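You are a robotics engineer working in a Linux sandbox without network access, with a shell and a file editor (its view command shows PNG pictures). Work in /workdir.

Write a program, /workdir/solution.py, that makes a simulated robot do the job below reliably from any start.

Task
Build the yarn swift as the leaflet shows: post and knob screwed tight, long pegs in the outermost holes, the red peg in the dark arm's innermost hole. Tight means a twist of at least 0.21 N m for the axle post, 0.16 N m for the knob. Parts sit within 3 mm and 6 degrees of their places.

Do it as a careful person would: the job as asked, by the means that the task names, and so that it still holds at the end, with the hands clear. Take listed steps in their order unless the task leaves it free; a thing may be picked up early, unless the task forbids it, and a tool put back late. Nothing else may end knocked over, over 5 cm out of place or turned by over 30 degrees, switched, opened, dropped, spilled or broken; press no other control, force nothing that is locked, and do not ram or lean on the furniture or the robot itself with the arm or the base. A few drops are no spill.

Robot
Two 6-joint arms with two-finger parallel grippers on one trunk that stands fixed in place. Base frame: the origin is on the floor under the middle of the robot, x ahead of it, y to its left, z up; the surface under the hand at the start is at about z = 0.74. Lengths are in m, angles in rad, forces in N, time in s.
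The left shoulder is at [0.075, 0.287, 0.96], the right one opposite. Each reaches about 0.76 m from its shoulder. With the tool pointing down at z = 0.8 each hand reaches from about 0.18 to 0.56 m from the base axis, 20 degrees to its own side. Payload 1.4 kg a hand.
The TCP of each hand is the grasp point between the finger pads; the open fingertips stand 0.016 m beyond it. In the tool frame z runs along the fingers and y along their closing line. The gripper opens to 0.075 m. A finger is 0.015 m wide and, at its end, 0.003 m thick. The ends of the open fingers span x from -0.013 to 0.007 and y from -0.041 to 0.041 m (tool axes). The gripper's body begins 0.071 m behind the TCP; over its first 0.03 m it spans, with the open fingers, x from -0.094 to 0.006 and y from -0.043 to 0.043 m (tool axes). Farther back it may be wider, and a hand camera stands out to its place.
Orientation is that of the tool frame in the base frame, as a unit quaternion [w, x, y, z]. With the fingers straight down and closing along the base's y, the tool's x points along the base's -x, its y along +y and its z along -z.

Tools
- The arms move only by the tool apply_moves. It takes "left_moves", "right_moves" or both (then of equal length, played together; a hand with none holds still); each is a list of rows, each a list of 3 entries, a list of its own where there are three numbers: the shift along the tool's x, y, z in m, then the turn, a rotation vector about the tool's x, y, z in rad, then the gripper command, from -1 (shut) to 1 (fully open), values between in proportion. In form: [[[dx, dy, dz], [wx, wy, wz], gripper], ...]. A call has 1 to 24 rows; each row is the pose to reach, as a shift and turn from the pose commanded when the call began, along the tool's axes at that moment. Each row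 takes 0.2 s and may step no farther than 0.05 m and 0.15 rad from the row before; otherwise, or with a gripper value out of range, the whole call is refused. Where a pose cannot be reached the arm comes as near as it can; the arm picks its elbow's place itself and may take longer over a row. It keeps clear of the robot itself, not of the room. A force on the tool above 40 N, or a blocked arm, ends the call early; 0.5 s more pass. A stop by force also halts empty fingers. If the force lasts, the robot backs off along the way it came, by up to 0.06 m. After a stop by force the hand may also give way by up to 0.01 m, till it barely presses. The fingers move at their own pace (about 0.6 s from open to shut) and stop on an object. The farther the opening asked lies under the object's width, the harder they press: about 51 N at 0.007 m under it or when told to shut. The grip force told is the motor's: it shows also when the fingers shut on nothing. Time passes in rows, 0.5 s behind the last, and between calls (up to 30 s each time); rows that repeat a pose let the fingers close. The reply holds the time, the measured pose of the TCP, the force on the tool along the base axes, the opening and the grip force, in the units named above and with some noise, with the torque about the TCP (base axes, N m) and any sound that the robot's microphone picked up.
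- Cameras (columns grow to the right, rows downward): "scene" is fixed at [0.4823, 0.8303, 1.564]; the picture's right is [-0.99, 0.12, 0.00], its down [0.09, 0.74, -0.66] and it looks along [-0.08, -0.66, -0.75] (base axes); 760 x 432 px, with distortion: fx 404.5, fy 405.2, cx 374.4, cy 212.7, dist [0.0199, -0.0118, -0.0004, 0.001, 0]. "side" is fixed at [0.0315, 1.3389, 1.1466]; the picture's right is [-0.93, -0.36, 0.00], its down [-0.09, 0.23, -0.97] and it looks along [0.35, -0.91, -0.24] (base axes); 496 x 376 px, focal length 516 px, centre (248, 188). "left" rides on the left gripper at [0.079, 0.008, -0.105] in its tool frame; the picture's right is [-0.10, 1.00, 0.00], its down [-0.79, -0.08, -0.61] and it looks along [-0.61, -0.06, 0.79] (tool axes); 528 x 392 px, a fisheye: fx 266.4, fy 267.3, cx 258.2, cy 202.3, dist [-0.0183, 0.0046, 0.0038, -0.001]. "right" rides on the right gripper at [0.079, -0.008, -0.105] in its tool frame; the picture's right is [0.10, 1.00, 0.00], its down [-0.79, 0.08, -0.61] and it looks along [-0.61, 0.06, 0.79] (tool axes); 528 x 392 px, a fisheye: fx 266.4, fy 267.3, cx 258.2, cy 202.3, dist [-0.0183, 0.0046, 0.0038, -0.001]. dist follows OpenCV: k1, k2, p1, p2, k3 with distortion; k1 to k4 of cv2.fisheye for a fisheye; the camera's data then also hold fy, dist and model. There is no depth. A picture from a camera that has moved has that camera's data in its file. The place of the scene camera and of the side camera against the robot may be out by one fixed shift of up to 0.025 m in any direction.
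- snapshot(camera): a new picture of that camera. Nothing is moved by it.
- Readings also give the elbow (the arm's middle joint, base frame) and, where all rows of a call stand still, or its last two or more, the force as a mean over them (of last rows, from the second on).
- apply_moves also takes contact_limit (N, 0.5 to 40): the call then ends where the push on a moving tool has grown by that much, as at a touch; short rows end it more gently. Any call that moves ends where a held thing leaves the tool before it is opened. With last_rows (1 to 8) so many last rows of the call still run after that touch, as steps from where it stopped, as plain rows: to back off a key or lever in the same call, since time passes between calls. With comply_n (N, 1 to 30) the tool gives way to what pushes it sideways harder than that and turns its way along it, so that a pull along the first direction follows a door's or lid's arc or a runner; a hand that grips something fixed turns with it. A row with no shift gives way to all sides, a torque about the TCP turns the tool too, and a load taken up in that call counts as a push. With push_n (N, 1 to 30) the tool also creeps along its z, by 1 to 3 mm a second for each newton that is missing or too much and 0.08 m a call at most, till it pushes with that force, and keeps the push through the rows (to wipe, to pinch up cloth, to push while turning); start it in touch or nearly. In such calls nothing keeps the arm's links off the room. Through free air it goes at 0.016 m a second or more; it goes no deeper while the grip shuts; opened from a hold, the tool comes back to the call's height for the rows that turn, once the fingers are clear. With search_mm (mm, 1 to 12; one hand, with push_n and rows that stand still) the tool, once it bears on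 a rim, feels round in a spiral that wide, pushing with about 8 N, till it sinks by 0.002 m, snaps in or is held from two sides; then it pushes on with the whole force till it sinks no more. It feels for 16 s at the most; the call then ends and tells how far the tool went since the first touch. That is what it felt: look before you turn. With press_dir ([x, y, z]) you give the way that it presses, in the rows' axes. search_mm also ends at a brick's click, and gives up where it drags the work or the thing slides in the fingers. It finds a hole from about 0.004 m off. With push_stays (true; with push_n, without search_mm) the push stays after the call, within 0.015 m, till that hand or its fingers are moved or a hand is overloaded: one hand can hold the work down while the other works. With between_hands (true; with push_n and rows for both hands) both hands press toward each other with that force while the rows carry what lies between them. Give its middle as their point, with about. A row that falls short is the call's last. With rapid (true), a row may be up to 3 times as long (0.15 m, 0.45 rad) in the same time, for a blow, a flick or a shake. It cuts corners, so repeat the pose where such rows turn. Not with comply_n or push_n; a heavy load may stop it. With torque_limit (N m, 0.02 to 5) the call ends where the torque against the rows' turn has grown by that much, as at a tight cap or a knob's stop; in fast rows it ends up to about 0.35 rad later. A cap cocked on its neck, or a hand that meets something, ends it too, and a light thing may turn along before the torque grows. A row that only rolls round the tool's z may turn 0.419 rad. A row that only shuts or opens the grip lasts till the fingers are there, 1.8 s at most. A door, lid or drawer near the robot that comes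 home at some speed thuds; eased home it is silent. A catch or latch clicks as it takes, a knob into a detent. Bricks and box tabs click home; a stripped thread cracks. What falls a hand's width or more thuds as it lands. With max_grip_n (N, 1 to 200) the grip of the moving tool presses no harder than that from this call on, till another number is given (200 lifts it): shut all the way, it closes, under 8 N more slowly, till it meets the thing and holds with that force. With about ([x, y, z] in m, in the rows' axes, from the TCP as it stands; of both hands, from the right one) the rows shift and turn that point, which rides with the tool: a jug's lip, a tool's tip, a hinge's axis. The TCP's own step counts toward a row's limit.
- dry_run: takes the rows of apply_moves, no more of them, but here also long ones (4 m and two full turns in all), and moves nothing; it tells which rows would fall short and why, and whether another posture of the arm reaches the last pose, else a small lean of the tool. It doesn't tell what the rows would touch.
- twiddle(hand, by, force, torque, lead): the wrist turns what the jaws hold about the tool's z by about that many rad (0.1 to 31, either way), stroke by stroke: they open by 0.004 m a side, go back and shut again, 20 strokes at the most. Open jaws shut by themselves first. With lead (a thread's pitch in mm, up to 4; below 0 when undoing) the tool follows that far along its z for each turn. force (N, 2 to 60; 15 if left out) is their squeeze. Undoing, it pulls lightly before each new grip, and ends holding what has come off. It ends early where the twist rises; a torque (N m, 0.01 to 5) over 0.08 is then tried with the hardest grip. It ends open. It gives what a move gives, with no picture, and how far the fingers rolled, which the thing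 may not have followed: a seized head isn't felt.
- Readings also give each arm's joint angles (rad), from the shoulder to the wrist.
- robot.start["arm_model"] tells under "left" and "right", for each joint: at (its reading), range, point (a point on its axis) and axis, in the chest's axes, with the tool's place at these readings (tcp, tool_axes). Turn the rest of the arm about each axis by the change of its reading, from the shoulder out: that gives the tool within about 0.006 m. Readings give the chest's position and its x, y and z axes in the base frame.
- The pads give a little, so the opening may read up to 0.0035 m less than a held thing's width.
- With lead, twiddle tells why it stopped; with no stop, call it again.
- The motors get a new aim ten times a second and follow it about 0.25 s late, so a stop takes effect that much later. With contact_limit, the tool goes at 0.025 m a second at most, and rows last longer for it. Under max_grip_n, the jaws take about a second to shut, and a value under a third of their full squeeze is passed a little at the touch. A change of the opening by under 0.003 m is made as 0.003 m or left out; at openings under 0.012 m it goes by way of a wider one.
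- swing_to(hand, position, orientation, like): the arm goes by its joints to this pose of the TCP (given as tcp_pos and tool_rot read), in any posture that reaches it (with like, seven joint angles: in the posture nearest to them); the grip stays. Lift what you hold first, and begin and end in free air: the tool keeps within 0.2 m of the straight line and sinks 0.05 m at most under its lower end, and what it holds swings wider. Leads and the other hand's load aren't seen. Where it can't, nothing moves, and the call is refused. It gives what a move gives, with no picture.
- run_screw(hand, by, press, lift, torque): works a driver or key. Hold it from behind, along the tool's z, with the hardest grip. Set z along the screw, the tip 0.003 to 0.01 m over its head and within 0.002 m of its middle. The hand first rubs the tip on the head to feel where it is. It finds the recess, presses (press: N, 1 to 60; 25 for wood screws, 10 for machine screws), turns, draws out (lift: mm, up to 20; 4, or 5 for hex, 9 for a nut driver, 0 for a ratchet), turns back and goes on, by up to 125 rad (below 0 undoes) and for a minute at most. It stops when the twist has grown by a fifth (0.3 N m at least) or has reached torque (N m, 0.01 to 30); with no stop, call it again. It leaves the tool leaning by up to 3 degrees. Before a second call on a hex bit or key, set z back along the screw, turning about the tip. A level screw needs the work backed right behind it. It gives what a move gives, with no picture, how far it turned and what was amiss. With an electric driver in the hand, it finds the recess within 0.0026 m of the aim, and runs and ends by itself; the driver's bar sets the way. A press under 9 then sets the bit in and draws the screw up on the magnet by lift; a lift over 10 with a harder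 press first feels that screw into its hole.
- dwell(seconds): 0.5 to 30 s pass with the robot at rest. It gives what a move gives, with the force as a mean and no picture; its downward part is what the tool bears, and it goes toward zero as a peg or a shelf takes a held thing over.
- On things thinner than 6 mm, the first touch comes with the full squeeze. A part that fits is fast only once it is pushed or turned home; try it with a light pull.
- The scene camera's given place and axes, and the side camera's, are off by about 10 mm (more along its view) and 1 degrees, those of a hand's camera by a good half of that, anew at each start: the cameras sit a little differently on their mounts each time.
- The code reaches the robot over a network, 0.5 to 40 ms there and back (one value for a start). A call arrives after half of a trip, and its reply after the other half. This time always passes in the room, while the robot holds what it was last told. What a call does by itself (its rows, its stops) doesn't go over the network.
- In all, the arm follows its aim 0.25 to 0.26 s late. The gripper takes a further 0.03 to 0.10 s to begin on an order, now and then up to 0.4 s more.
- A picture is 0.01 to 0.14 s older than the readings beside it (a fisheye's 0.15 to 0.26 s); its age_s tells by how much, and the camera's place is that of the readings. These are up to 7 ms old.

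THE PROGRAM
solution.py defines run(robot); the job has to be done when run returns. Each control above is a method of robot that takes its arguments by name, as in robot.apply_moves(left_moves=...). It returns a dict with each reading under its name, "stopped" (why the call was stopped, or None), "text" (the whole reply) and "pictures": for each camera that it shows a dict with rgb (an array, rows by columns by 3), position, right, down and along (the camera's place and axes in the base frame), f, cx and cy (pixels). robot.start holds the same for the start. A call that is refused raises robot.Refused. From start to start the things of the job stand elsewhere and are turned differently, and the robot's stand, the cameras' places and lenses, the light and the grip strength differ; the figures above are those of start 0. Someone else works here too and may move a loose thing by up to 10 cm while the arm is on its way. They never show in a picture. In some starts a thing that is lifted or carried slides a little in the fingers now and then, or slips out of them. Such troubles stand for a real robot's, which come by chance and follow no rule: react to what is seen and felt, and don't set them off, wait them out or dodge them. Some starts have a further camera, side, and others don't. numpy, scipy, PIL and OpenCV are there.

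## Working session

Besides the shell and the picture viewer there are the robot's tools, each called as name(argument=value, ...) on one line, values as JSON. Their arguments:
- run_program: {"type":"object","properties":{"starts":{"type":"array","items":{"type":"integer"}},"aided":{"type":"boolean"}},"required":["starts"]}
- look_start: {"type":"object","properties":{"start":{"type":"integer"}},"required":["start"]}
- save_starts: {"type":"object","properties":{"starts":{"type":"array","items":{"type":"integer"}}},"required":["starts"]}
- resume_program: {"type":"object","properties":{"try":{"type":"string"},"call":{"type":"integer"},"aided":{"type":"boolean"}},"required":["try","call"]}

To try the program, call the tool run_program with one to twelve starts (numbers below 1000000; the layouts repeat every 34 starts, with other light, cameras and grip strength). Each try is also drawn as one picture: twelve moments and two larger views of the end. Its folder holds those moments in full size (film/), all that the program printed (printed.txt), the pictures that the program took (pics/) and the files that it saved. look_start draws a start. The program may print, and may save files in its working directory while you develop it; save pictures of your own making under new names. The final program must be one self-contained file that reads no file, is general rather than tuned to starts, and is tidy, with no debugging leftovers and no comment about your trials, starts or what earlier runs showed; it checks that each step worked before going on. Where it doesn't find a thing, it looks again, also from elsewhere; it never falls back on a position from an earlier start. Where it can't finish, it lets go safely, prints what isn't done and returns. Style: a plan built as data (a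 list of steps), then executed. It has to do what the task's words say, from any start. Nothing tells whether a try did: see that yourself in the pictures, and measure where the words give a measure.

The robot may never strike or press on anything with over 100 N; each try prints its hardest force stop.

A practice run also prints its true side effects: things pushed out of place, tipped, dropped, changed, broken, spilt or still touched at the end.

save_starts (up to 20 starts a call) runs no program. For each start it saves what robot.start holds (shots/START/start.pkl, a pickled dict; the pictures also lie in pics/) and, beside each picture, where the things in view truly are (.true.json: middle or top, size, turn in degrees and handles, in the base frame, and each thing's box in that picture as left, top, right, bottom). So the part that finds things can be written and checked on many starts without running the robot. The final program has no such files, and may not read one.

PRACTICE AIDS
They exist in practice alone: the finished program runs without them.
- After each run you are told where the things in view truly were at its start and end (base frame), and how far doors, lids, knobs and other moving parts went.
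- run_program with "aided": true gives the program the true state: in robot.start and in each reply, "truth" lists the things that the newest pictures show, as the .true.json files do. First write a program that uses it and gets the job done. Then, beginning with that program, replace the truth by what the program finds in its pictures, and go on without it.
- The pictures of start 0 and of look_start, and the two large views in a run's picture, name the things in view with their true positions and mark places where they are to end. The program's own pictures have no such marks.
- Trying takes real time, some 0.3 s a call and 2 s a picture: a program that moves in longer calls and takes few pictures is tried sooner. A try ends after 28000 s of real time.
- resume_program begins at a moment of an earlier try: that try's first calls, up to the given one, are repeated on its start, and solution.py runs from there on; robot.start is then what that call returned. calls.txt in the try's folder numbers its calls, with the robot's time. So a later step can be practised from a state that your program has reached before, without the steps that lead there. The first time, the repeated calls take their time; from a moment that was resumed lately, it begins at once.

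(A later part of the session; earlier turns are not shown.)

View /workdir/v/a.png

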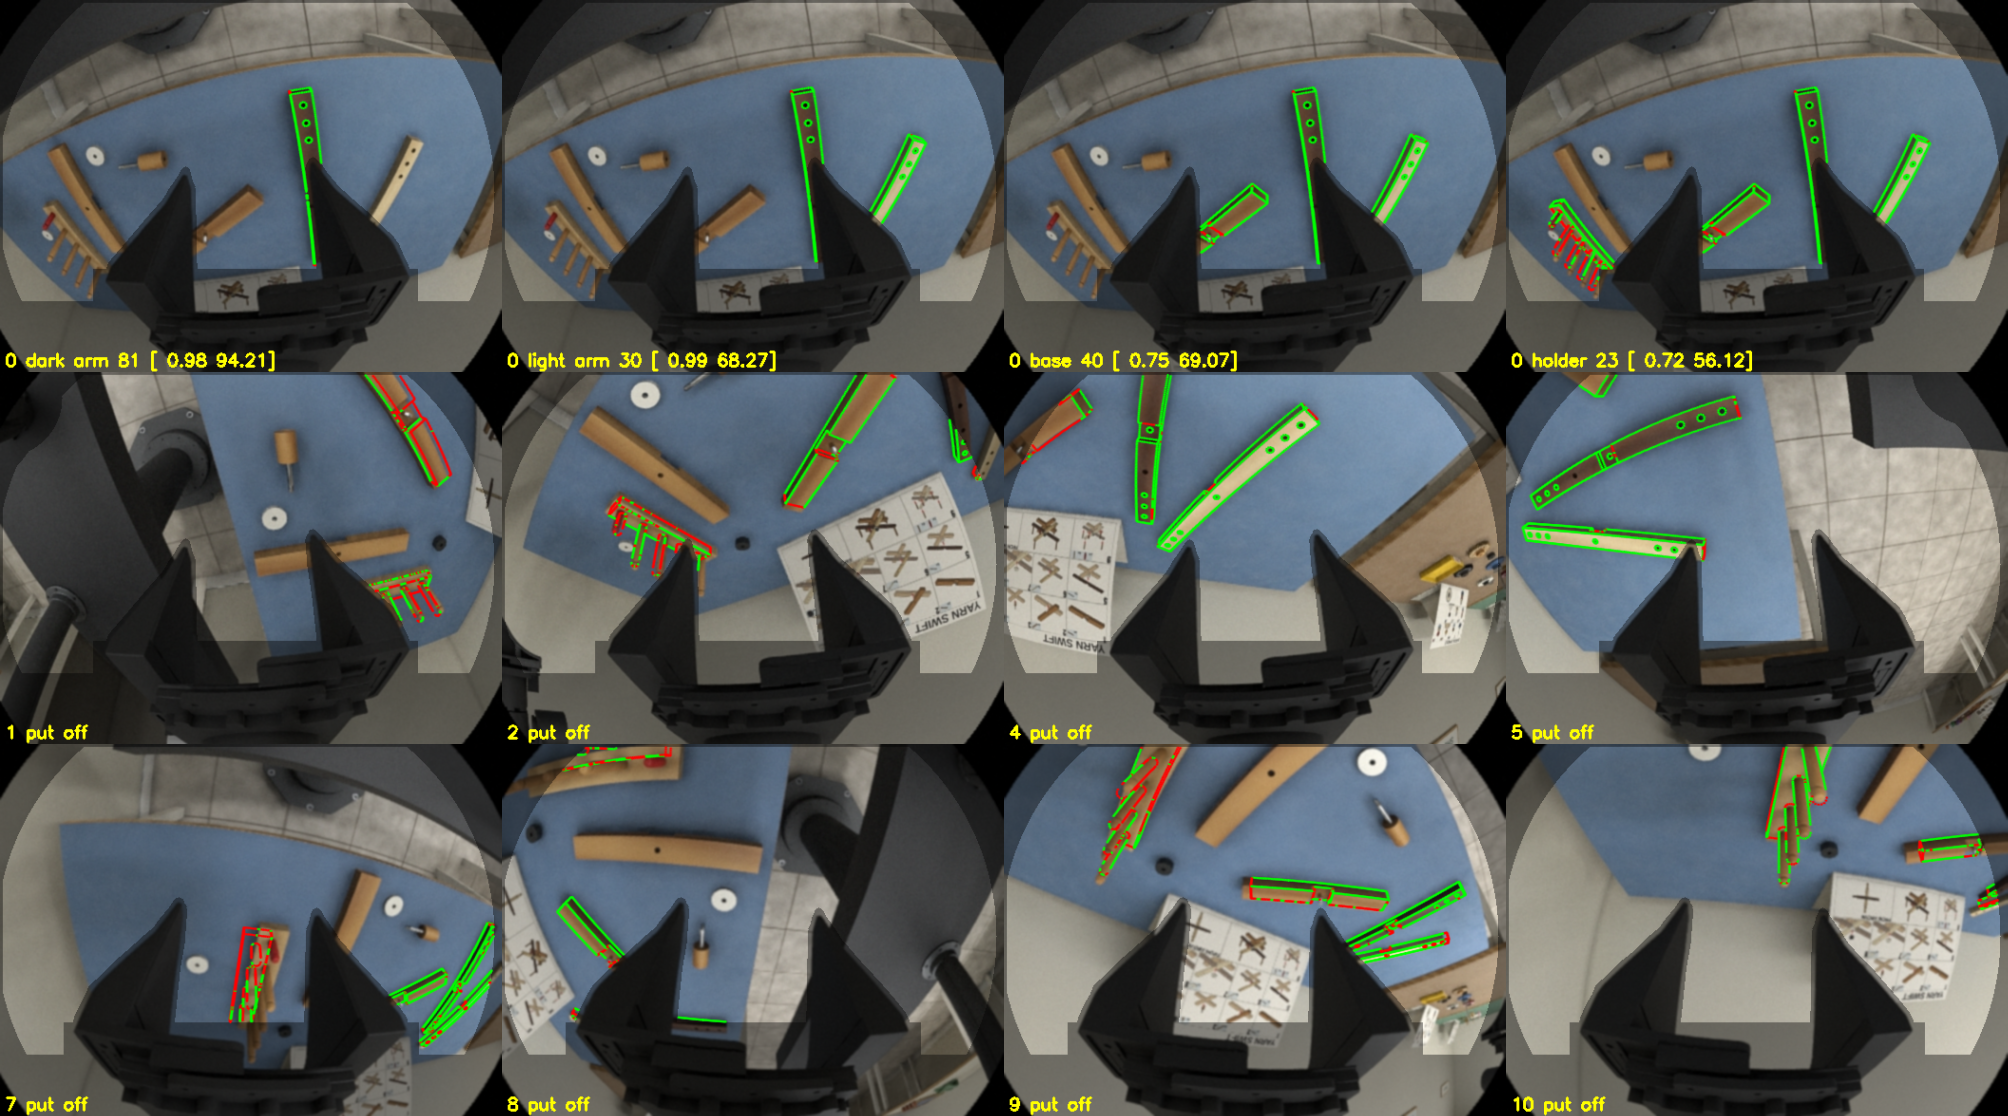

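```bash
cd /workdir; ls; wc -l src/*.py; cat src/i_eyes.py
```

```text
__pycache__
bak
build.py
dev.py
e1.py
e10.py
e11.py
e12.py
e13.py
e2.py
e3.py
e4.py
e5.py
e6.py
e7.py
e8.py
e9.py
ed.py
exp
fake.py
k0.py
km.py
lay.py
lg.py
mont.py
nt.sh
old
pics
q.py
runs
shots
solution.py
src
start0
sv.py
swift.py
t1.py
t10.py
t11.py
t12.py
t13.py
t14.py
t15.py
t16.py
t17.py
t2.py
t3.py
t4.py
t5.py
t6.py
t7.py
t8.py
t9.py
tab.py
tr.py
v
x.py
   146 src/a_geom.py
   107 src/b_arm.py
   168 src/c_shapes.py
   162 src/d_view.py
   297 src/e_world.py
   217 src/f_find.py
   150 src/g_space.py
   142 src/h_rig.py
   214 src/i_eyes.py
   222 src/j_grasps.py
    72 src/k_site.py
   171 src/l_hands.py
   285 src/m_fitting.py
   246 src/n_builder.py
    46 src/z_plan.py
  2645 total


# ---------------------------------------------------------------- looking

# Poses at which the hands rest and from which they look over the table: x, y, heading and tilt.
RESTS = {"left": (0.25, 0.46, 0.7, 0), "right": (0.26, -0.3, 0, 0)}
LOOKOUTS = {
    "left": [(0.27, 0.3, 0, 0), (0.3, 0.12, -1.6, 0), (0.42, 0.1, -0.55, 0.4), (0.46, 0.3, 0, 0.6),
             (0.42, 0.5, 0.5, 0.4), (0.3, 0.46, 1.5, 0), (0.4, 0.34, -1, 0.25)],
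    "right": [(0.27, -0.28, 0, 0), (0.3, -0.12, 1.6, 0), (0.42, -0.1, 0.55, 0.4), (0.46, -0.26, 0, 0.6),
              (0.36, -0.22, -0.9, 0.2)],
}
CREEP = spread(0.5, 0.6)
SLIP = spread((5, 0.5, 5), (1, 8, 1))
JOSTLED = spread((1, 1, 0), (0, 0, 0.7))
NUDGED = spread((5, 5, 0), (0, 0, 4))
ROTOR_BUMPED = spread(0, (0.2, 0.2, 3))


def lookout(x, y, yaw, tilt):
    return frame((x, y, 1.0), tool_axes(yaw, tilt))


class Eyes(Rig):
    """Finds the parts and keeps track of them."""

    def __init__(self, robot):
        super().__init__(robot)
        self.sought = []
        for arm in self.arms:
            arm.table_tone = table_tone(robot.start["pictures"][arm.name])

    def rest(self, arm):
        pose = lookout(*RESTS[arm.name])
        if norm(offset(arm.pose, pose)) > 0.2 or norm(arm.pose[:3, 3] - pose[:3, 3]) > 0.03:
            self.go(arm, pose)

    def space(self, *without):
        """For planning: what is in the way of a hand while the other one rests."""
        postures = [(arm, arm.joints_for(lookout(*RESTS[arm.name]))[0]) for arm in self.arms]
        return Space(self.room, self.obstacles(*without), postures)

    def missing(self):
        return [part for part in self.parts.values() if part.root.state is None]

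    def family(self, bearer):
        return [part for part in self.world.known() if part.rides_on(bearer)]

    def find_beneath(self, views, part):
        """Looks for a part in the seat over which it was last seen."""
        for seat in [SEATS[part.name]] if part.name in SEATS else PEG_SEATS if part.name in IN_HOLDER else ():
            parent = self.parts[seat.parent]
            if parent.root.state is not None and part.last_seen[2, 3] > TABLE + 0.004:
                last = inv(parent.pose @ seat.local) @ part.last_seen
                if norm(last[:2, 3]) < 0.012:
                    local = seat.local @ frame(axes=spins(2, heading(last)))
                    return find_in_seat(self.world, views, part, parent, local, strung(0, seat.depth, 0.005))
        return False

    def find_missing(self, views):
        for part in self.parts.values():
            if part.state is None and part.parent is None:
                if part.name not in IN_HOLDER or self.parts["holder"].state is not None:
                    if not self.find_beneath(views, part):
                        find(self.world, self.room, views, part)
        self.take(self.reply)

    def survey(self):
        """Takes pictures from all lookouts and makes sense of them."""
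        views = []
        for arm in self.arms[::-1]:
            self.rest(arm)
        for arm in self.arms:
            for pose in LOOKOUTS[arm.name]:
                self.go(arm, lookout(*pose))
                views.append(view := self.picture(arm))
                self.world.fit(view, [arm])
                view.mask_robot()
            self.rest(arm)
        self.take_in(views)

    def take_in(self, views):
        """Calibrates both arms, in ever other orders until the pictures agree; maps the table; finds all parts."""
        world, unknown, outcomes = self.world, self.world.remember(), []
        by_arm = [[view for view in views if view.arm is arm] for arm in self.arms]
        while len(outcomes) < 10 and all(score < 0.8 for score, _ in outcomes):
            world.recall(unknown)
            calibrate(world, self.room, sum(by_arm, []))
            self.refit(views)
            bars_missed = sum(not part.shape.round for part in self.missing())
            outcomes.append((min(agreement(world, own) for own in by_arm) - 0.1 * bars_missed, world.remember()))
            self.note("agreement", [round(agreement(world, own), 2) for own in by_arm], bars_missed)
            for own in by_arm:
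                world.random.shuffle(own)
        world.recall(max(outcomes, key=by_score)[1])
        for view in views:
            world.revisit(view)
            self.room.add(view)
        self.room.map_edges(world.known())
        for part in self.parts.values():
            world.forget(part)
        self.find_missing(views)
        self.refit(views)
        self.room.map_edges(world.known())

    def look_from_afar(self, spot):
        """Yields pictures from all lookouts, those near a spot first; never twice from one place."""
        stations = [(arm, lookout(*pose)) for arm in self.arms for pose in LOOKOUTS[arm.name]]
        stations.sort(key=lambda station: norm(apply(station[1], (-0.18, 0, 0.24)) - spot))
        for arm, pose in stations:
            with suppress(Trouble):
                self.rest(self.world.other(arm))
                self.go(arm, nudge(pose, self.world.random.uniform(-1, 1, 6) * spread((20, 30, 0), (0, 0, 8))))
                yield self.look(arm)

    def locate(self, *needed):
        """Looks for the parts that are needed or have newly gone missing."""
        def wanted():
            return [part for part in self.missing() if part in needed or part not in self.sought]

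        views = []
        for view in self.look_from_afar(wanted()[0].root.last_seen[:3, 3]) if wanted() else ():
            views.append(view)
            self.find_missing(views)
            if not wanted():
                break
        self.sought = self.missing()
        for part in wanted():
            raise Trouble(f"the {part.name} isn't to be seen")

    def refit(self, views):
        for view in views:
            self.world.revisit(view)
            self.world.fit(view, self.world.known())
        self.take(self.reply)

    def verdict(self, view, part):
        """Whether a picture shows a part where it is thought to be; None if it can't tell."""
        share, length = self.world.support(view, [part]).get(part, (0, 0))
        table, in_view = coverage(view, part, BLUE)
        if length < (14 if part.shape.round else 45):
            return None
        if share < 0.35 or table > 0.3 and in_view > 0.3 and share < 0.6:
            return False
        return True if share > 0.5 else None

    def look(self, arm):
        """Corrects the belief by a new picture, and finds again what has moved."""
        world, view, held = self.world, self.picture(arm), self.world.held_by(arm)
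        if held:
            if not self.grips(arm, held):
                raise Trouble(f"the {held.name} has slipped out")
            world.loosen(held, CREEP)
        parts, before = [part for part in world.known() if part.root.parent in (None, arm)], world.remember()
        world.fit(view, parts)
        doubted = [part.mover for part in parts
                   if (part is part.mover or not part.shape.round) and self.verdict(view, part) is False]
        astray = [part for part in parts if part in doubted]
        if astray:
            world.recall(before)
            world.fit(view, [part for part in parts if part.mover not in astray])
        for mover in astray:
            if mover.root.state is not None:
                self.follow_up(view, mover)
        if held:
            held.in_doubt = held in astray and self.verdict(view, held) is False
        return view

    def follow_up(self, view, mover):
        """Tries poses near by for a part that doesn't show as expected; forgets it if it is gone."""
        world, parts = self.world, [part for part in self.world.known() if part.mover is mover]
        believed, bare = world.remember(), coverage(view, mover, BLUE)[0] > 0.3

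        def edges():
            return sum(evidence(world, view, part) for part in parts)

        def colours():
            return sum(colour_at(view, part.shape.colour, apply(part.pose, part.shape.balls[:, :3])).sum()
                       for part in parts)

        def best_of(moves, measure):
            def measured(local):
                with world.supposing(mover, local):
                    return measure()
            return max(mover.local @ moves, key=measured)

        def fit_from(local, doubt):
            mover.state = local
            world.loosen(mover, doubt)
            world.fit(view, parts)

        if mover is not mover.root:
            starts, doubt = [best_of(frame(axes=spins(2, DEG * outward(3, 20))), colours)], ROTOR_BUMPED
        elif mover.parent:
            down = -mover.parent.pose[2, :3] * [1, 0, 1]
            starts, doubt = shifted(mover.local, np.outer(np.arange(5) * 0.007, down)), SLIP
        else:
            starts, doubt = [mover.local], NUDGED
        outcomes = [(edges() + 4, believed)]
        world.fit(view, parts)
        outcomes.append((edges() + 4, world.remember()))
        for start in starts:
            world.recall(believed)
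            fit_from(start, doubt)
            if mover is mover.root and not mover.shape.round:
                fit_from(best_of(frame(np.outer(outward(1.5 * MM, 20), X)), edges), JOSTLED)
            outcomes.append((edges(), world.remember()))
        world.recall(best := max(outcomes, key=by_score)[1])
        if mover.parent is None and not (verdict := self.verdict(view, mover)):
            world.recall(believed)
            world.forget(mover)
            anew = verdict is False and mover.shape.round and find(world, self.room, [view], mover)
            if not (anew or bare):
                world.recall(best)
```

```bash
cd /workdir; cat src/f_find.py; cat sv.py; cat t17.py
```

```text
# ---------------------------------------------------------------- finding parts on the table

CELL = 5 * MM
GRID = np.stack(np.meshgrid(np.arange(0, 1, CELL), np.arange(-0.8, 1, CELL), [TABLE], indexing="ij"), -1)[:, :, 0]
LOOKALIKES = {BASE: [FOOT, HOLDER], FOOT: [BASE, HOLDER]}
LONG_PEGS = [f"long peg {number}" for number in (1, 2, 3, 4)]
IN_HOLDER = {name: frame((0.055 * (slot - 2), 0, 0.005)) for slot, name in enumerate(["red peg"] + LONG_PEGS)}
SHAPES = {"holder": HOLDER, "light arm": LIGHT_ARM, "dark arm": DARK_ARM, "base": BASE, "foot": FOOT,
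          "knob": KNOB, "washer 1": WASHER, "washer 2": WASHER, "post": POST, "red peg": RED_PEG,
          **dict.fromkeys(LONG_PEGS, LONG_PEG)}
HALF_TURN = frame(axes=spins(2, PI))


def from_above(view, height, *images):
    """What the images show at each cell of the grid, taken at some height over the table."""
    pixels = view.project(apply(inv(view.camera), GRID + height * Z))
    return [sample(image * view.clear, pixels, 0) for image in images]


def colour_at(view, colour, points):
    return sample(view.likeness(colour) * view.clear, view.project(apply(inv(view.camera), points))[None], 0)[0]


def coverage(view, part, colour):
    """The share of a part's spots in view that show a colour, and the share that is in view."""
    spots = apply(inv(view.camera) @ part.pose, part.shape.balls[:, :3])
    pixels, sizes = view.project(spots)[None], part.shape.balls[:, 3]
    weights = sample(view.clear, pixels, 0)[0] * (sizes == sizes.max())
    return (sample(view.likeness(colour), pixels)[0] @ weights / (weights.sum() + 0.5),
            weights.sum() / (sizes == sizes.max()).sum())


def guesses(views, shape, stance, count):
    """Poses at which a stance's footprint is filled with the shape's colour and ringed by table."""
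    sums = 1e-3
    for view in views:
        layers = np.array([from_above(view, height, view.likeness(shape.colour), view.likeness(BLUE), 1)
                           for height in stance.heights])
        clear = layers[:, 2].min(0)
        sums += np.array([layers[:, 0].min(0), layers[:, 1].max(0) * clear, clear]) / norm(GRID - view.camera[:3, 3]) ** 3
    filled, free = (sums[:2] / (sums[2] + 0.1)).astype(np.float32)
    half = math.ceil(max(stance.length, stance.width) / 2 / CELL) + 4
    cells = np.stack(np.meshgrid(*[np.arange(-half, half + 1) * CELL] * 2, [0], indexing="ij"), -1)[:, :, 0]
    solid = np.r_[0, 0, 0, (stance.length or stance.width) / 2, stance.width / 2, 1,
                  0 if stance.length else stance.width / 2]
    yaws = np.arange(0, PI, min(0.26, 0.028 / stance.length)) if stance.length else [0.0]
    scores = []
    for yaw in yaws:
        depth = distance_to(cells @ spins(2, yaw), solid) / CELL
        inside, ring = np.clip(-depth, 0, 1), np.clip(depth, 0, 1) * (depth < 2.6)
        inside, ring = inside / inside.sum(), ring / ring.sum()
        scores.append(cv2.filter2D(filled, -1, inside - ring) + cv2.filter2D(free, -1, 0.6 * ring - 1.5 * inside))
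    best, found = np.max(scores, 0), []
    while len(found) < count and best.max() > 0.3:
        cell = np.unravel_index(best.argmax(), best.shape)
        yaw = yaws[np.argmax([score[cell] for score in scores])]
        found.append(frame(GRID[cell], spins(2, yaw)))
        best[distance_to((GRID - GRID[cell]) @ spins(2, yaw), solid) < 0.012] = 0
    return found


def overlap(shape, pose, other):
    """How deep a shape lies in a part; below zero if they are apart."""
    centres = apply(inv(other.pose) @ pose, shape.balls[:, :3])
    return max((shape.balls[:, 3] - distance_to(centres, solid)).max() for solid in other.shape.solids)


def lay(world, part, stance):
    """Takes it as known that a part rests on the table in this stance."""
    footprint = part.pose @ inv(stance.pose)
    world.attach(part, None)
    world.pin(part, frame((*footprint[:2, 3], TABLE), spins(2, heading(footprint))) @ stance.pose, ON_TABLE)


def evidence(world, view, part):
    """Edges and colours that speak for a part's shape and pose, less those that are missing."""
    total = -3 * colour_at(view, BLUE, apply(part.pose, part.shape.balls[:, :3])).sum()
    for match, _ in world.matches(view, [part], 2.0).values():
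        total += match.weights @ (np.minimum(1, match.strength / 2.5) * (np.abs(match.shifts) < 1.2) - 0.5)
    return total


def fill_holder(world, views):
    """Puts the pegs in the holder, the red one at the end where red is seen."""
    holder, points = world.parts["holder"], apply(IN_HOLDER["red peg"], RED_PEG.balls[2:, :3])
    red = [max(colour_at(view, RED, apply(pose, points)).mean() for view in views)
           for pose in (holder.pose, holder.pose @ HALF_TURN)]
    if red[1] > red[0]:
        holder.state = holder.state @ HALF_TURN
    for name, seat in IN_HOLDER.items():
        if world.parts[name].state is None:
            world.put(world.parts[name], holder, seat, spread((0.3, 0.3, 0.1), (0.4, 0.4, 0)))
    return max(red) > 0.5


def hole_contrast(views, pose):
    """How much a spot on top of an arm, given by a peg's seat, differs from the wood beside it."""
    points = apply(pose, [(x, 0, 0.017) for x in (-0.013, 0, 0.013)])
    total, weights = 0, 1e-3
    for view in views:
        pixels = view.project(apply(inv(view.camera), points))[None]
        before, hole, after = sample(view.tones, pixels)[0]
        weight = sample(view.clear, pixels, 0).min() / norm(points[1] - view.camera[:3, 3]) ** 3
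        total += weight * min(norm(hole - before), norm(hole - after))
        weights += weight
    return total / weights


def judge(world, views, part):
    """Tells whether the pictures bear out a part's pose, and how well."""
    shares, merit, coloured = [(0, 1e-6)], 0, 0
    for view in views:
        world.revisit(view)
        world.fit(view, [part])
        shares += world.support(view, [part]).values()
        merit += evidence(world, view, part)
        coloured = max(coloured, coverage(view, part, part.shape.colour)[0])
    share, length = np.transpose(shares)
    borne_out = share @ length > 0.58 * length.sum() and length.max() > (12 if part.shape.round else 55)
    return borne_out and coloured > 0.45, merit


def try_guess(world, views, part, stance, footprint):
    """Fits a part on the table from a guess, and judges it."""
    others = [other for other in world.known() if other.root is not part]
    world.revisit(views[0])
    camera = views[0].arm.camera
    world.put(part, camera, inv(camera.pose) @ footprint @ stance.pose, spread(9, 8))
    lay(world, part, stance)
    for view in views:
        world.revisit(view)
        world.fit(view, [part])
    filled = part.name != "holder" or world.parts["red peg"].state is not None or fill_holder(world, views)
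    fits, merit = judge(world, views, part)
    if any(overlap(part.shape, part.pose, other) > 3 * MM for other in others):
        return False, -np.inf
    return filled and fits, merit


def find_in_seat(world, views, part, parent, local, heights):
    """Looks for a part in a seat or caught at some height over it."""
    before, results = world.remember(), []
    nearest = sorted(views, key=lambda view: view.distance(apply(parent.pose @ local, part.shape.balls[:, :3])))[:3]
    for height in heights:
        world.put(part, parent, shifted(local, height * Z), spread((0.7, 0.7, 1.5), (1.5, 1.5, 3)))
        fits, merit = judge(world, nearest, part)
        results.append((merit, fits, world.remember()))
        world.recall(before)
    _, fits, memory = max(results, key=by_score)
    if fits:
        world.recall(memory)
    return fits


def find_in_stance(world, room, views, part, stance):
    """The merit of the first guess that is borne out, and the belief that goes with it."""
    shape, before = part.shape, world.remember()
    for footprint in guesses(views, shape, stance, 6):
        middle = apply(footprint, np.mean(stance.heights) * Z)
        taken = any(distance_to(apply(inv(other.pose), middle), other.shape.bounds) < 0 for other in world.known())
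        if taken or not room.may_be_table(middle):
            continue
        if footprint[:3, 0] @ part.last_seen[:3, 0] < 0:
            footprint = footprint @ HALF_TURN
        spots = apply(footprint @ stance.pose, shape.balls[:, :3])
        nearest = sorted(views, key=lambda view: view.distance(spots))[:3]
        rivals = [(shape, footprint)] + [(other, footprint) for other in LOOKALIKES.get(shape, [])]
        if shape.round and stance.length:
            rivals.append((shape, footprint @ HALF_TURN))
        results = []
        for part.shape, guess in rivals:
            fits, merit = try_guess(world, nearest, part, stance, guess)
            results.append((merit, fits and part.shape is shape, world.remember()))
            world.recall(before)
        part.shape = shape
        merit, fits, memory = max(results, key=by_score)
        if fits:
            return merit, memory
    return None


def find(world, room, views, *parts):
    """Looks anywhere on the table for parts whose places aren't known, and takes the one that shows best."""
    found = [result for part in parts for stance in part.shape.stances
             if (result := find_in_stance(world, room, views, part, stance))]
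    if found:
        world.recall(max(found, key=by_score)[1])
    return bool(found)


def agreement(world, views):
    """The share of all outlines that the pictures bear out."""
    shares = [(1, 20)]
    for view in views:
        world.revisit(view)
        shares += world.support(view, world.known()).values()
    share, length = np.transpose(shares)
    return share @ length / length.sum()


def calibrate(world, room, views):
    """Takes pictures in one by one and finds the long parts; a picture that disagrees is put off."""
    bars = [part for part in world.parts.values() if not part.shape.round]
    for _ in range(3):
        views, waiting = [], views
        for view in waiting:
            world.revisit(view)
            before = world.remember()
            world.fit(view, world.known())
            if agreement(world, [view]) < 0.7:
                world.recall(before)
                views.append(view)
                continue
            while find(world, room, [view], *[bar for bar in bars if bar.state is None]):
                pass
"""offline survey on recorded pictures: sv.py [RUN[:seed]...]"""
from dev import *
import swift
class J(Builder):
    def note(s,*w): s.notes.append(w[1:])
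def prep(run,seed=0):
    R=Replay('runs/'+run); j=J(R); j.notes=[]; views=[]; r=np.random.default_rng(seed)
    if seed:
        j.world.random=r
        for a in j.arms: st=a.state.copy(); st[1]+=r.normal(0,1,6)*spread(0,1.5)[3]*np.array([.2,.2,.2,1,1,1]); a.state=st
    for n,k,e in R.log[1:]:
        e=unpack(e)
        if n=='snapshot':
            a=j.world.arms[k['camera']]; v=View(e['pictures'][a.name],a,j.world.other(a)); j.world.fit(v,[a]); v.mask_robot(); views.append(v)
            if len(views)==12: break
        else: j.take(e)
    th={}
    for n,k,e in R.log[:32]:
        for t in e.get('truth') or []: th[(t['name'],tuple(np.round(t['centre'],2)))]=t
    return j,views,list(th.values())
def check(j,th):
    out=[]; worst=0
    for p in j.parts.values():
        if p.root.state is None: out.append('no '+p.name); continue
        c=apply(p.pose,(0,0,p.shape.height/2)); names=[k for k,v in NAMES.items() if v==p.name] or ['glide washer' if 'washer' in p.name else 'long peg']
        d=min([norm(c[:2]-t['centre'][:2]) for t in th if t['name'] in names] or [0]); worst=max(worst,d)
        if d>.035: out.append(f'{p.name} off {d:.2f}')
    return round(worst*1000),out
def one(a,pic=False):
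    run,_,seed=a.partition(':'); t=time.process_time(); j,views,th=prep(run,int(seed or 0)); j.take_in(views)
    print(a,f'{time.process_time()-t:.0f}s',[([float(x) for x in n[0]],n[1]) for n in j.notes],'final',[round(float(agreement(j.world,[v for v in views if v.arm is a])),2) for a in j.arms],*check(j,th),flush=True)
    if pic:
        ims=[]
        for v in views: j.world.revisit(v); ims.append(draw(j.world,v,1))
        mont(ims,'v/a.png',4,.95)
    return j,views,th
ALL=sorted(d.split('/')[1] for d in glob.glob('runs/0[23][247]_*/log.pkl') if d[5:8] in('024','027','032'))
if __name__=='__main__':
    if len(sys.argv)==2 and not sys.argv[1].isdigit(): one(sys.argv[1],True)
    else:
        from multiprocessing import Pool
        def f(s): one(s)
        Pool(2).map(f,[r+':'+sys.argv[1] for r in ALL] if len(sys.argv)==2 else sys.argv[1:] or ALL,1)
from sv import *
run,_,seed=sys.argv[1].partition(':'); j,views,th=prep(run,int(seed or 0)); w=j.world
of=swift.find; oa=swift.agreement; seen=[]
def snap(v,txt):
    im=draw(w,v,1); cv2.putText(im,txt,(5,385),0,.6,(0,255,255),2); seen.append(im)
def f(world,room,vs,*parts):
    before={p for p in world.known()}; r=of(world,room,vs,*parts)
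    for p in set(world.known())-before:
        if p.parent is None:
            t=f'{views.index(vs[0])} {p.name} {evidence(world,vs[0],p):.0f} {np.round(world.support(vs[0],[p]).get(p,0),2)}'; print('   found',t,p.pose[:2,3],mmdeg(vs[0].arm.state[1])[3:]); snap(vs[0],t)
    return r
def a(world,vs):
    r=oa(world,vs)
    if len(vs)==1: print('view',views.index(vs[0]),round(r,2),{p.name[:7]:np.round(x,2).tolist() for p,x in world.support(vs[0],world.known()).items() if not p.shape.round}); r<.7 and snap(vs[0],f'{views.index(vs[0])} put off')
    return r
swift.find=f; swift.agreement=a
calibrate(w,j.room,views); mont(seen[:12],'v/a.png',4,.95)
```

```bash
cd /workdir; cat src/c_shapes.py src/d_view.py
```

```text
# ---------------------------------------------------------------- the parts' shapes

EDGE_SPACING = 3 * MM
# Colours against the table's: log blue/red, log green/red and log brightness.
Colour = namedtuple("Colour", "mean spread")
WOOD = Colour((-1.03, -0.44, -0.02), (0.13, 0.08, 0.45))
WALNUT = Colour((-0.8, -0.44, -0.45), (0.13, 0.08, 0.3))
BEECH = Colour((-0.89, -0.38, 0.15), (0.12, 0.07, 0.4))
MAPLE = Colour((-0.69, -0.28, 0.42), (0.1, 0.06, 0.35))
WHITE = Colour((-0.42, -0.19, 0.55), (0.1, 0.07, 0.3))
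BLACK = Colour((-0.37, -0.18, -0.8), (0.14, 0.1, 0.4))
RED = Colour((-1.55, -1.28, -0.65), (0.35, 0.3, 0.5))
BLUE = Colour((0, 0, -0.1), (0.12, 0.08, 0.5))
LYING = spins(1, PI / 2)
# A way to rest on the table: the pose over the middle of the footprint, the footprint's length
# (0 for a round one) and width, and two heights between which the part fills it.
Stance = namedtuple("Stance", "pose length width heights")


class Shape:
    """Edges to look for and solids to avoid. The origin is the middle of the underside."""

    def __init__(self, colour):
        self.colour = colour
        self.edges, self.flanks, self.heads, self.solids, self.balls = [], [], [], [], []

    def line(self, start, end, face, other_face):
        count = max(2, int(norm(end - start) / EDGE_SPACING))
        for share in (np.arange(count) + 0.5) / count:
            self.edges.append([start + share * (end - start), unit(end - start), face, other_face])

    def ring(self, centre, radius, face, is_hole=False):
        count = max(10, int(2 * PI * radius / EDGE_SPACING))
        for turn in spins(2, np.arange(count) * 2 * PI / count):
            self.edges.append([centre + radius * turn[:, 0], turn[:, 1], face,
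                               face if is_hole else turn[:, 0]])

    def finish(self):
        self.edges, self.solids, self.balls = map(np.array, (self.edges, self.solids, self.balls))
        top = (self.solids[:, 2] + self.solids[:, 5]).max()
        sides = (np.abs(self.solids[:, :2]) + self.solids[:, 3:5]).max(0)
        self.bounds = np.r_[0, 0, top / 2, sides, top / 2, 0]

    def width_at(self, grasp):
        height = apply(grasp, 0.01 * Z)[2]
        return next((2 * radius for radius, low, high in self.flanks if low <= height <= high), self.width)

    def seen_from(self, eye):
        """Points on the edges that face the eye, their ways, outer sides and outline flags."""
        points, ways, face, other_face = self.edges.transpose(1, 0, 2)
        first, second = (((eye - points) * n).sum(1) > 0 for n in (face, other_face))
        kept = first | second
        found = [(points[kept], ways[kept], (face + other_face)[kept], (first ^ second)[kept])]
        for radius, low, high in self.flanks:
            if radius < norm(eye[:2]):
                heights = strung(low * Z, high * Z, EDGE_SPACING)[1:-1]
                for sign in (1, -1):
                    angle = math.atan2(eye[1], eye[0]) + sign * math.acos(radius / norm(eye[:2]))
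                    out = spins(2, angle)[:, 0] + 0 * heights
                    found.append((heights + radius * out, Z + 0 * out, out,
                                  np.full(len(out), radius > 4 * MM)))
        for radius, height in self.heads:
            sight = unit(eye - height * Z)
            across, angles = unit(np.cross(Z, sight)), np.linspace(0.2, PI - 0.2, 8)[:, None]
            out = np.cos(angles) * across + np.sin(angles) * np.cross(sight, across)
            found.append((height * Z + radius * out, np.cross(sight, out), out, np.ones(8, bool)))
        return [np.concatenate(column) for column in zip(*found)]


def hidden_by(solids, eye, points, slack=0.4 * MM):
    """Which lines of sight pass through one of the solids."""
    ray = points - eye
    ray = np.where(np.abs(ray) < 1e-9, 1e-9, ray)
    hidden = np.zeros(len(points), bool)
    for solid in solids:
        start = eye - solid[:3]
        a, b = (slack - solid[3:6] - start) / ray, (solid[3:6] - slack - start) / ray
        enter, leave = np.minimum(a, b).max(1), np.maximum(a, b).min(1)
        if solid[6]:
            square, cross = (ray[:, :2] ** 2).sum(1), ray[:, :2] @ start[:2]
            root = np.sqrt(np.maximum(
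                0, cross ** 2 - square * (start[:2] @ start[:2] - (solid[6] - slack) ** 2)))
            enter = np.maximum(enter, (-cross - root) / square)
            leave = np.minimum(leave, (-cross + root) / square)
        hidden |= (enter < leave) & (enter < 1) & (leave > 0)
    return hidden


class Bar(Shape):
    """A bar along x with a half-lap notch in its top (1), its underside (-1) or neither."""
    round = False

    def __init__(self, colour, length, width, height, notch=0, holes=(), stud=0.0):
        super().__init__(colour)
        self.length, self.width, self.height = length, width, height
        end, side, middle = length / 2, width / 2, height / 2
        cut = [(side, height), (side, middle), (-side, middle), (-side, height)] if notch else []
        profile = [(-end, 0), (end, 0), (end, height)] + cut + [(-end, height)]
        if notch < 0:
            profile = [(-x, height - z) for x, z in profile]
        corners = np.array([(x, 0, z) for x, z in profile])
        faces = unit(np.cross(Y, np.roll(corners, -1, 0) - corners))
        for i, corner in enumerate(corners):
            self.line(corner - side * Y, corner + side * Y, faces[i - 1], faces[i])
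            for way in (Y, -Y):
                self.line(corners[i - 1] + side * way, corner + side * way, faces[i - 1], way)
        for x, radius in holes:
            self.ring(x * X + (middle if notch > 0 and x == 0 else height) * Z, radius, Z, True)
        self.solids = [(0, 0, middle, end, side, middle, 0)]
        if notch:
            self.solids = [(sign * (end + side) / 2, 0, middle, (end - side) / 2, side, middle, 0)
                           for sign in (1, -1)]
            self.solids.append((0, 0, middle - notch * middle / 2, end, side, middle / 2, 0))
        if stud:
            self.solids.append((0, 0, stud / 2, 4 * MM, 4 * MM, stud / 2, 4 * MM))
        for y in (side - middle, middle - side):
            self.balls += [(x, y, middle, middle) for x in strung([middle - end], [end - middle], 0.02)[:, 0]]
        self.stances = [Stance(frame(), length, width, (2 * MM, height - 2 * MM))]
        self.finish()


class Turned(Shape):
    """A part that is round about z: sections of radius, lower and upper end; a ball as head."""
    round = True

    def __init__(self, colour, sections, hole=0.0, head=0.0):
        super().__init__(colour)
        self.height = sections[-1][2] + 2 * head
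        for radius, low, high in sections:
            self.flanks.append((radius, low, high))
            self.solids.append((0, 0, (low + high) / 2, radius, radius, (high - low) / 2, radius))
            if radius > 4 * MM and colour is not BLACK:
                self.ring(low * Z, radius, -Z)
            if radius > 4 * MM and not head:
                self.ring(high * Z, radius, Z)
            size = min(radius, (high - low) / 2)
            rim = spins(2, np.arange(8 if size < radius else 1) * PI / 4)[..., 0] * (radius - size)
            for height in np.unique(strung([low + size], [high - size], 0.012)):
                self.balls += [(x, y, height, size) for x, y, _ in rim]
        if hole:
            self.ring(self.height * Z, hole, Z, True)
        if head:
            self.heads.append((head, self.height - head))
            self.balls.append((0, 0, self.height - head, head))
            self.solids.append((0, 0, self.height - head) + (0.75 * head,) * 4)
        radius, low, high = max(sections)
        self.width, self.body = 2 * radius, (low, high)
        self.stances = [Stance(frame(), 0, self.width, (low + MM, high - MM))] * (low == 0)
        if self.height > self.width:
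            self.stances.append(Stance(frame((-(low + high) / 2, 0, radius), LYING), high - low,
                                       self.width, (0.6 * radius, 1.4 * radius)))
        self.finish()


OUTER_HOLE, INNER_HOLE = 0.19, 0.075
ARM_HOLES = [(0, 4.5 * MM)] + [(sign * x, 5 * MM) for sign in (1, -1) for x in (OUTER_HOLE, 0.16, 0.13)]
BASE = Bar(WOOD, 0.3, 0.04, 0.024, 1, stud=0.036)
FOOT = Bar(WOOD, 0.3, 0.04, 0.024, -1, [(0, 4.5 * MM)])
DARK_ARM = Bar(WALNUT, 0.42, 0.032, 0.02, 1, ARM_HOLES)
LIGHT_ARM = Bar(MAPLE, 0.42, 0.032, 0.02, -1, ARM_HOLES)
HOLDER = Bar(BEECH, 0.27, 0.05, 0.022)
WASHER = Turned(WHITE, [(0.02, 0, 0.008)], 4.5 * MM)
KNOB = Turned(BLACK, [(0.0167, 0, 0.02)], 4 * MM)
POST = Turned(WOOD, [(0.015, 0, 0.045), (0.004, 0.045, 0.082), (0.003, 0.082, 0.0945)])
LONG_PEG = Turned(WOOD, [(0.0045, 0, 0.017), (0.008, 0.017, 0.102)], head=0.0075)
RED_PEG = Turned(RED, [(0.0045, 0, 0.017), (0.008, 0.017, 0.052)], head=0.0075)


# ---------------------------------------------------------------- pictures

Match = namedtuple("Match", "colour pixels normals flows rows reach shifts strength weights outline")


def sample(image, pixels, beyond=None):
    pixels = pixels.astype(np.float32)
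    border = cv2.BORDER_REPLICATE if beyond is None else cv2.BORDER_CONSTANT
    return cv2.remap(image, pixels[..., 0], pixels[..., 1], cv2.INTER_LINEAR,
                     borderMode=border, borderValue=beyond or 0)


def tones_of(image):
    red, green, blue = np.log(image + 6.0).transpose(2, 0, 1)
    return np.dstack([blue - red, green - red, (red + green + blue) / 3]).astype(np.float32)


def table_tone(picture):
    tones = tones_of(cv2.blur(picture["rgb"], (5, 5))).reshape(-1, 3)
    tones = tones[tones[:, 2] > 3.6]
    return np.median(tones[tones[:, 0] > np.percentile(tones[:, 0], 97) - 0.15], 0)


class Fingers:
    """The fingers' outline, which tells how the camera sits on the hand."""
    colour = Colour((-0.39, -0.19, -0.85), (0.16, 0.1, 0.45))

    def __init__(self, side, gap):
        self.signs = (-side, side)
        self.outlines = [(outline + gap / 2 * Y) * [1, sign, 1]
                         for outline, sign in zip(FINGER_OUTLINES, self.signs)]

    def seen_from(self, eye):
        found = []
        for outline, sign in zip(self.outlines, self.signs):
            for start, end in zip(outline[:5], outline[1:6]):
                points = strung(start, end, EDGE_SPACING)[1:-1]
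                points = points[points[:, 2] > -0.045]
                ways = unit(end - start) + 0 * points
                found.append((points, ways, sign * np.cross(eye - points, ways),
                              np.ones(len(points), bool)))
        return [np.concatenate(column) for column in zip(*found)]


class View:
    """A picture from the fisheye on a hand, with the robot's own body masked out."""

    def __init__(self, picture, arm, other_arm):
        self.arm, self.joints, self.drift, self.camera = arm, arm.joints, arm.drift, arm.camera.pose
        self.image = cv2.GaussianBlur(picture["rgb"].astype(np.float32), (0, 0), 0.6)
        self.tones = tones_of(self.image) - arm.table_tone
        self.focal = np.array([picture["f"], picture["fy"]])
        self.centre = np.array([picture["cx"], picture["cy"]])
        self.lens = np.r_[np.asarray(picture["dist"])[3::-1], 1]
        self.fingers = Fingers(arm.side, arm.gap)
        self.robot_balls = np.r_[other_arm.balls(), arm.balls()[-4:]]
        self.maps = {}
        self.mask_robot()

    def project(self, points):
        """Pixels of points given in the camera's frame."""
        radius = norm(points[..., :2]) + 1e-12
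        angle = np.minimum(np.arctan2(radius, points[..., 2]), 1.5)
        scale = angle * np.polyval(self.lens, angle ** 2) / radius
        return points[..., :2] * scale[..., None] * self.focal + self.centre

    def mask_robot(self):
        height, width = self.image.shape[:2]
        clear = np.zeros((height, width), np.uint8)
        cv2.circle(clear, self.centre.astype(int).tolist(), 262, 1, -1)
        clear[:3] = clear[:, :3] = clear[:, -3:] = clear[-3:] = 0
        from_tool = inv(self.arm.camera.local)
        feet = []
        for outline in self.fingers.outlines:
            points = np.concatenate([np.linspace(a, b, 6) for a, b in zip(outline, outline[1:])])
            pixels = self.project(apply(from_tool, points)).round().astype(np.int32)
            cv2.fillPoly(clear, [pixels], 0)
            cv2.polylines(clear, [pixels], True, 0, 7)
            feet.append(pixels[[0, -1]])
        (left, top), right = np.min(feet, (0, 1)), np.max(feet, (0, 1))[0]
        clear[top - 4:, left - 12:right + 12] = 0
        clear[top + 30:] = 0
        centres = apply(inv(self.arm.camera.pose), self.robot_balls[:, :3])
        sizes = self.focal[0] * 1.3 * (self.robot_balls[:, 3] + 0.006) / norm(centres)
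        for pixel, size in zip(self.project(centres), sizes):
            cv2.circle(clear, pixel.astype(int).tolist(), int(size), 0, -1)
        self.clear = clear.astype(np.float32)

    def distance(self, points):
        """How far off the points are, counted the farther the more of them are masked."""
        local = apply(inv(self.camera), points)
        return norm(local).mean() / (0.01 + sample(self.clear, self.project(local)[None], 0).mean())

    def likeness(self, colour):
        if colour not in self.maps:
            away = (self.tones - np.float32(colour.mean)) / np.float32(colour.spread)
            self.maps[colour] = 1 / (1 + ((away ** 2).sum(2) / 4) ** 3)
        return self.maps[colour]

    def match(self, shape, pose, screens, spread, limit):
        """Looks for a shape's edges across their expected places.

        spread is the covariance of the pose against the camera and limit the widest search in
        pixels. The rows of the result tell how far each edge shifts for a twist of the shape.
        """
        camera = self.arm.camera.pose
        to_camera = inv(camera) @ pose
        points, ways, sides, outline = shape.seen_from(inv(to_camera)[:3, 3])
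        pixels = self.project(apply(to_camera, points))
        kept = sample(self.clear, pixels[None], 0)[0] > (-1 if shape is self.fingers else 0.9)
        for solids, to_screen in screens:
            if kept.any():
                kept[kept] = ~hidden_by(solids, apply(to_screen, camera[:3, 3]),
                                        apply(to_screen @ pose, points[kept]))
        if kept.sum() < 6:
            return None
        points, ways, sides, outline, pixels = (
            column[kept] for column in (points, ways, sides, outline, pixels))
        slopes = (self.project(apply(to_camera, points)[:, None] + 1e-5 * camera[:3, :3])
                  - pixels[:, None]) / 1e-5
        tangents, outs = (np.einsum("ij,ijk->ik", v @ pose[:3, :3].T, slopes) for v in (ways, sides))
        normals = unit(tangents[:, ::-1] * [-1, 1])
        normals *= np.where((normals * outs).sum(1) < 0, -1, 1)[:, None]
        flows = np.concatenate([slopes, np.cross((points @ pose[:3, :3].T)[..., None], slopes, axis=1)], 1)
        rows = np.einsum("ijk,ik->ij", flows, normals)
        reach = np.minimum(limit, 1.7 + 3 * np.sqrt(np.abs((rows @ spread * rows).sum(1))))
        shifts, strength = self.edges_near(pixels, normals, reach, outline, shape.colour)
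        weights = np.minimum(1, norm(tangents) * EDGE_SPACING / 3) * (outline | (reach < 4.5))
        return Match(shape.colour, pixels, normals, flows, rows, reach, shifts, strength, weights, outline)

    def inside(self, colour):
        return 0.65 * self.likeness(colour) + 0.35 * (1 - self.likeness(BLUE))

    def contrast(self, match, twists, blur):
        """For each twist, how well the outline would part the shape's colour from the rest."""
        chosen = np.flatnonzero(match.outline)[::2]
        if not len(chosen):
            return 0
        pixels = match.pixels[chosen] + np.tensordot(twists, match.flows[chosen], (1, 1))
        inside = cv2.GaussianBlur(self.inside(match.colour), (0, 0), blur)
        step = blur * match.normals[chosen]
        return 2 * (sample(inside, pixels - step) - sample(inside, pixels + step)) @ match.weights[chosen]

    def edges_near(self, pixels, normals, reach, outline, colour):
        """Signed distances along the normals to the best edge, and its strength (0: none)."""
        half = math.ceil(2 * reach.max()) + 4
        places = np.arange(-half, half + 1) / 2
        across = pixels[:, None] + places[:, None] * normals[:, None]
        profile = sample(self.image, across)
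        slope = norm(profile[:, 4:-2] - profile[:, 2:-4]) / (3 + 0.025 * norm(profile).mean(1))[:, None]
        inside = sample(self.inside(colour), across)
        leaves = 0.1 + np.maximum(0, inside[:, :-8] - inside[:, 8:])
        places, middle = places[4:-4], slope[:, 1:-1]
        peaks = (middle >= slope[:, :-2]) & (middle >= slope[:, 2:]) & (middle > 1)
        peaks &= np.abs(places) <= reach[:, None]
        score = peaks * np.sqrt(middle) * np.exp(-0.6 * (places / reach[:, None]) ** 2)
        best = (score * np.where(outline[:, None], leaves, 1)).argmax(1)
        before, at, after = (slope[np.arange(len(best)), best + i] for i in range(3))
        fine = np.clip((before - after) / np.minimum(before - 2 * at + after, -1e-6), -1, 1)
        return places[best] + fine / 4, at * peaks.any(1)
```

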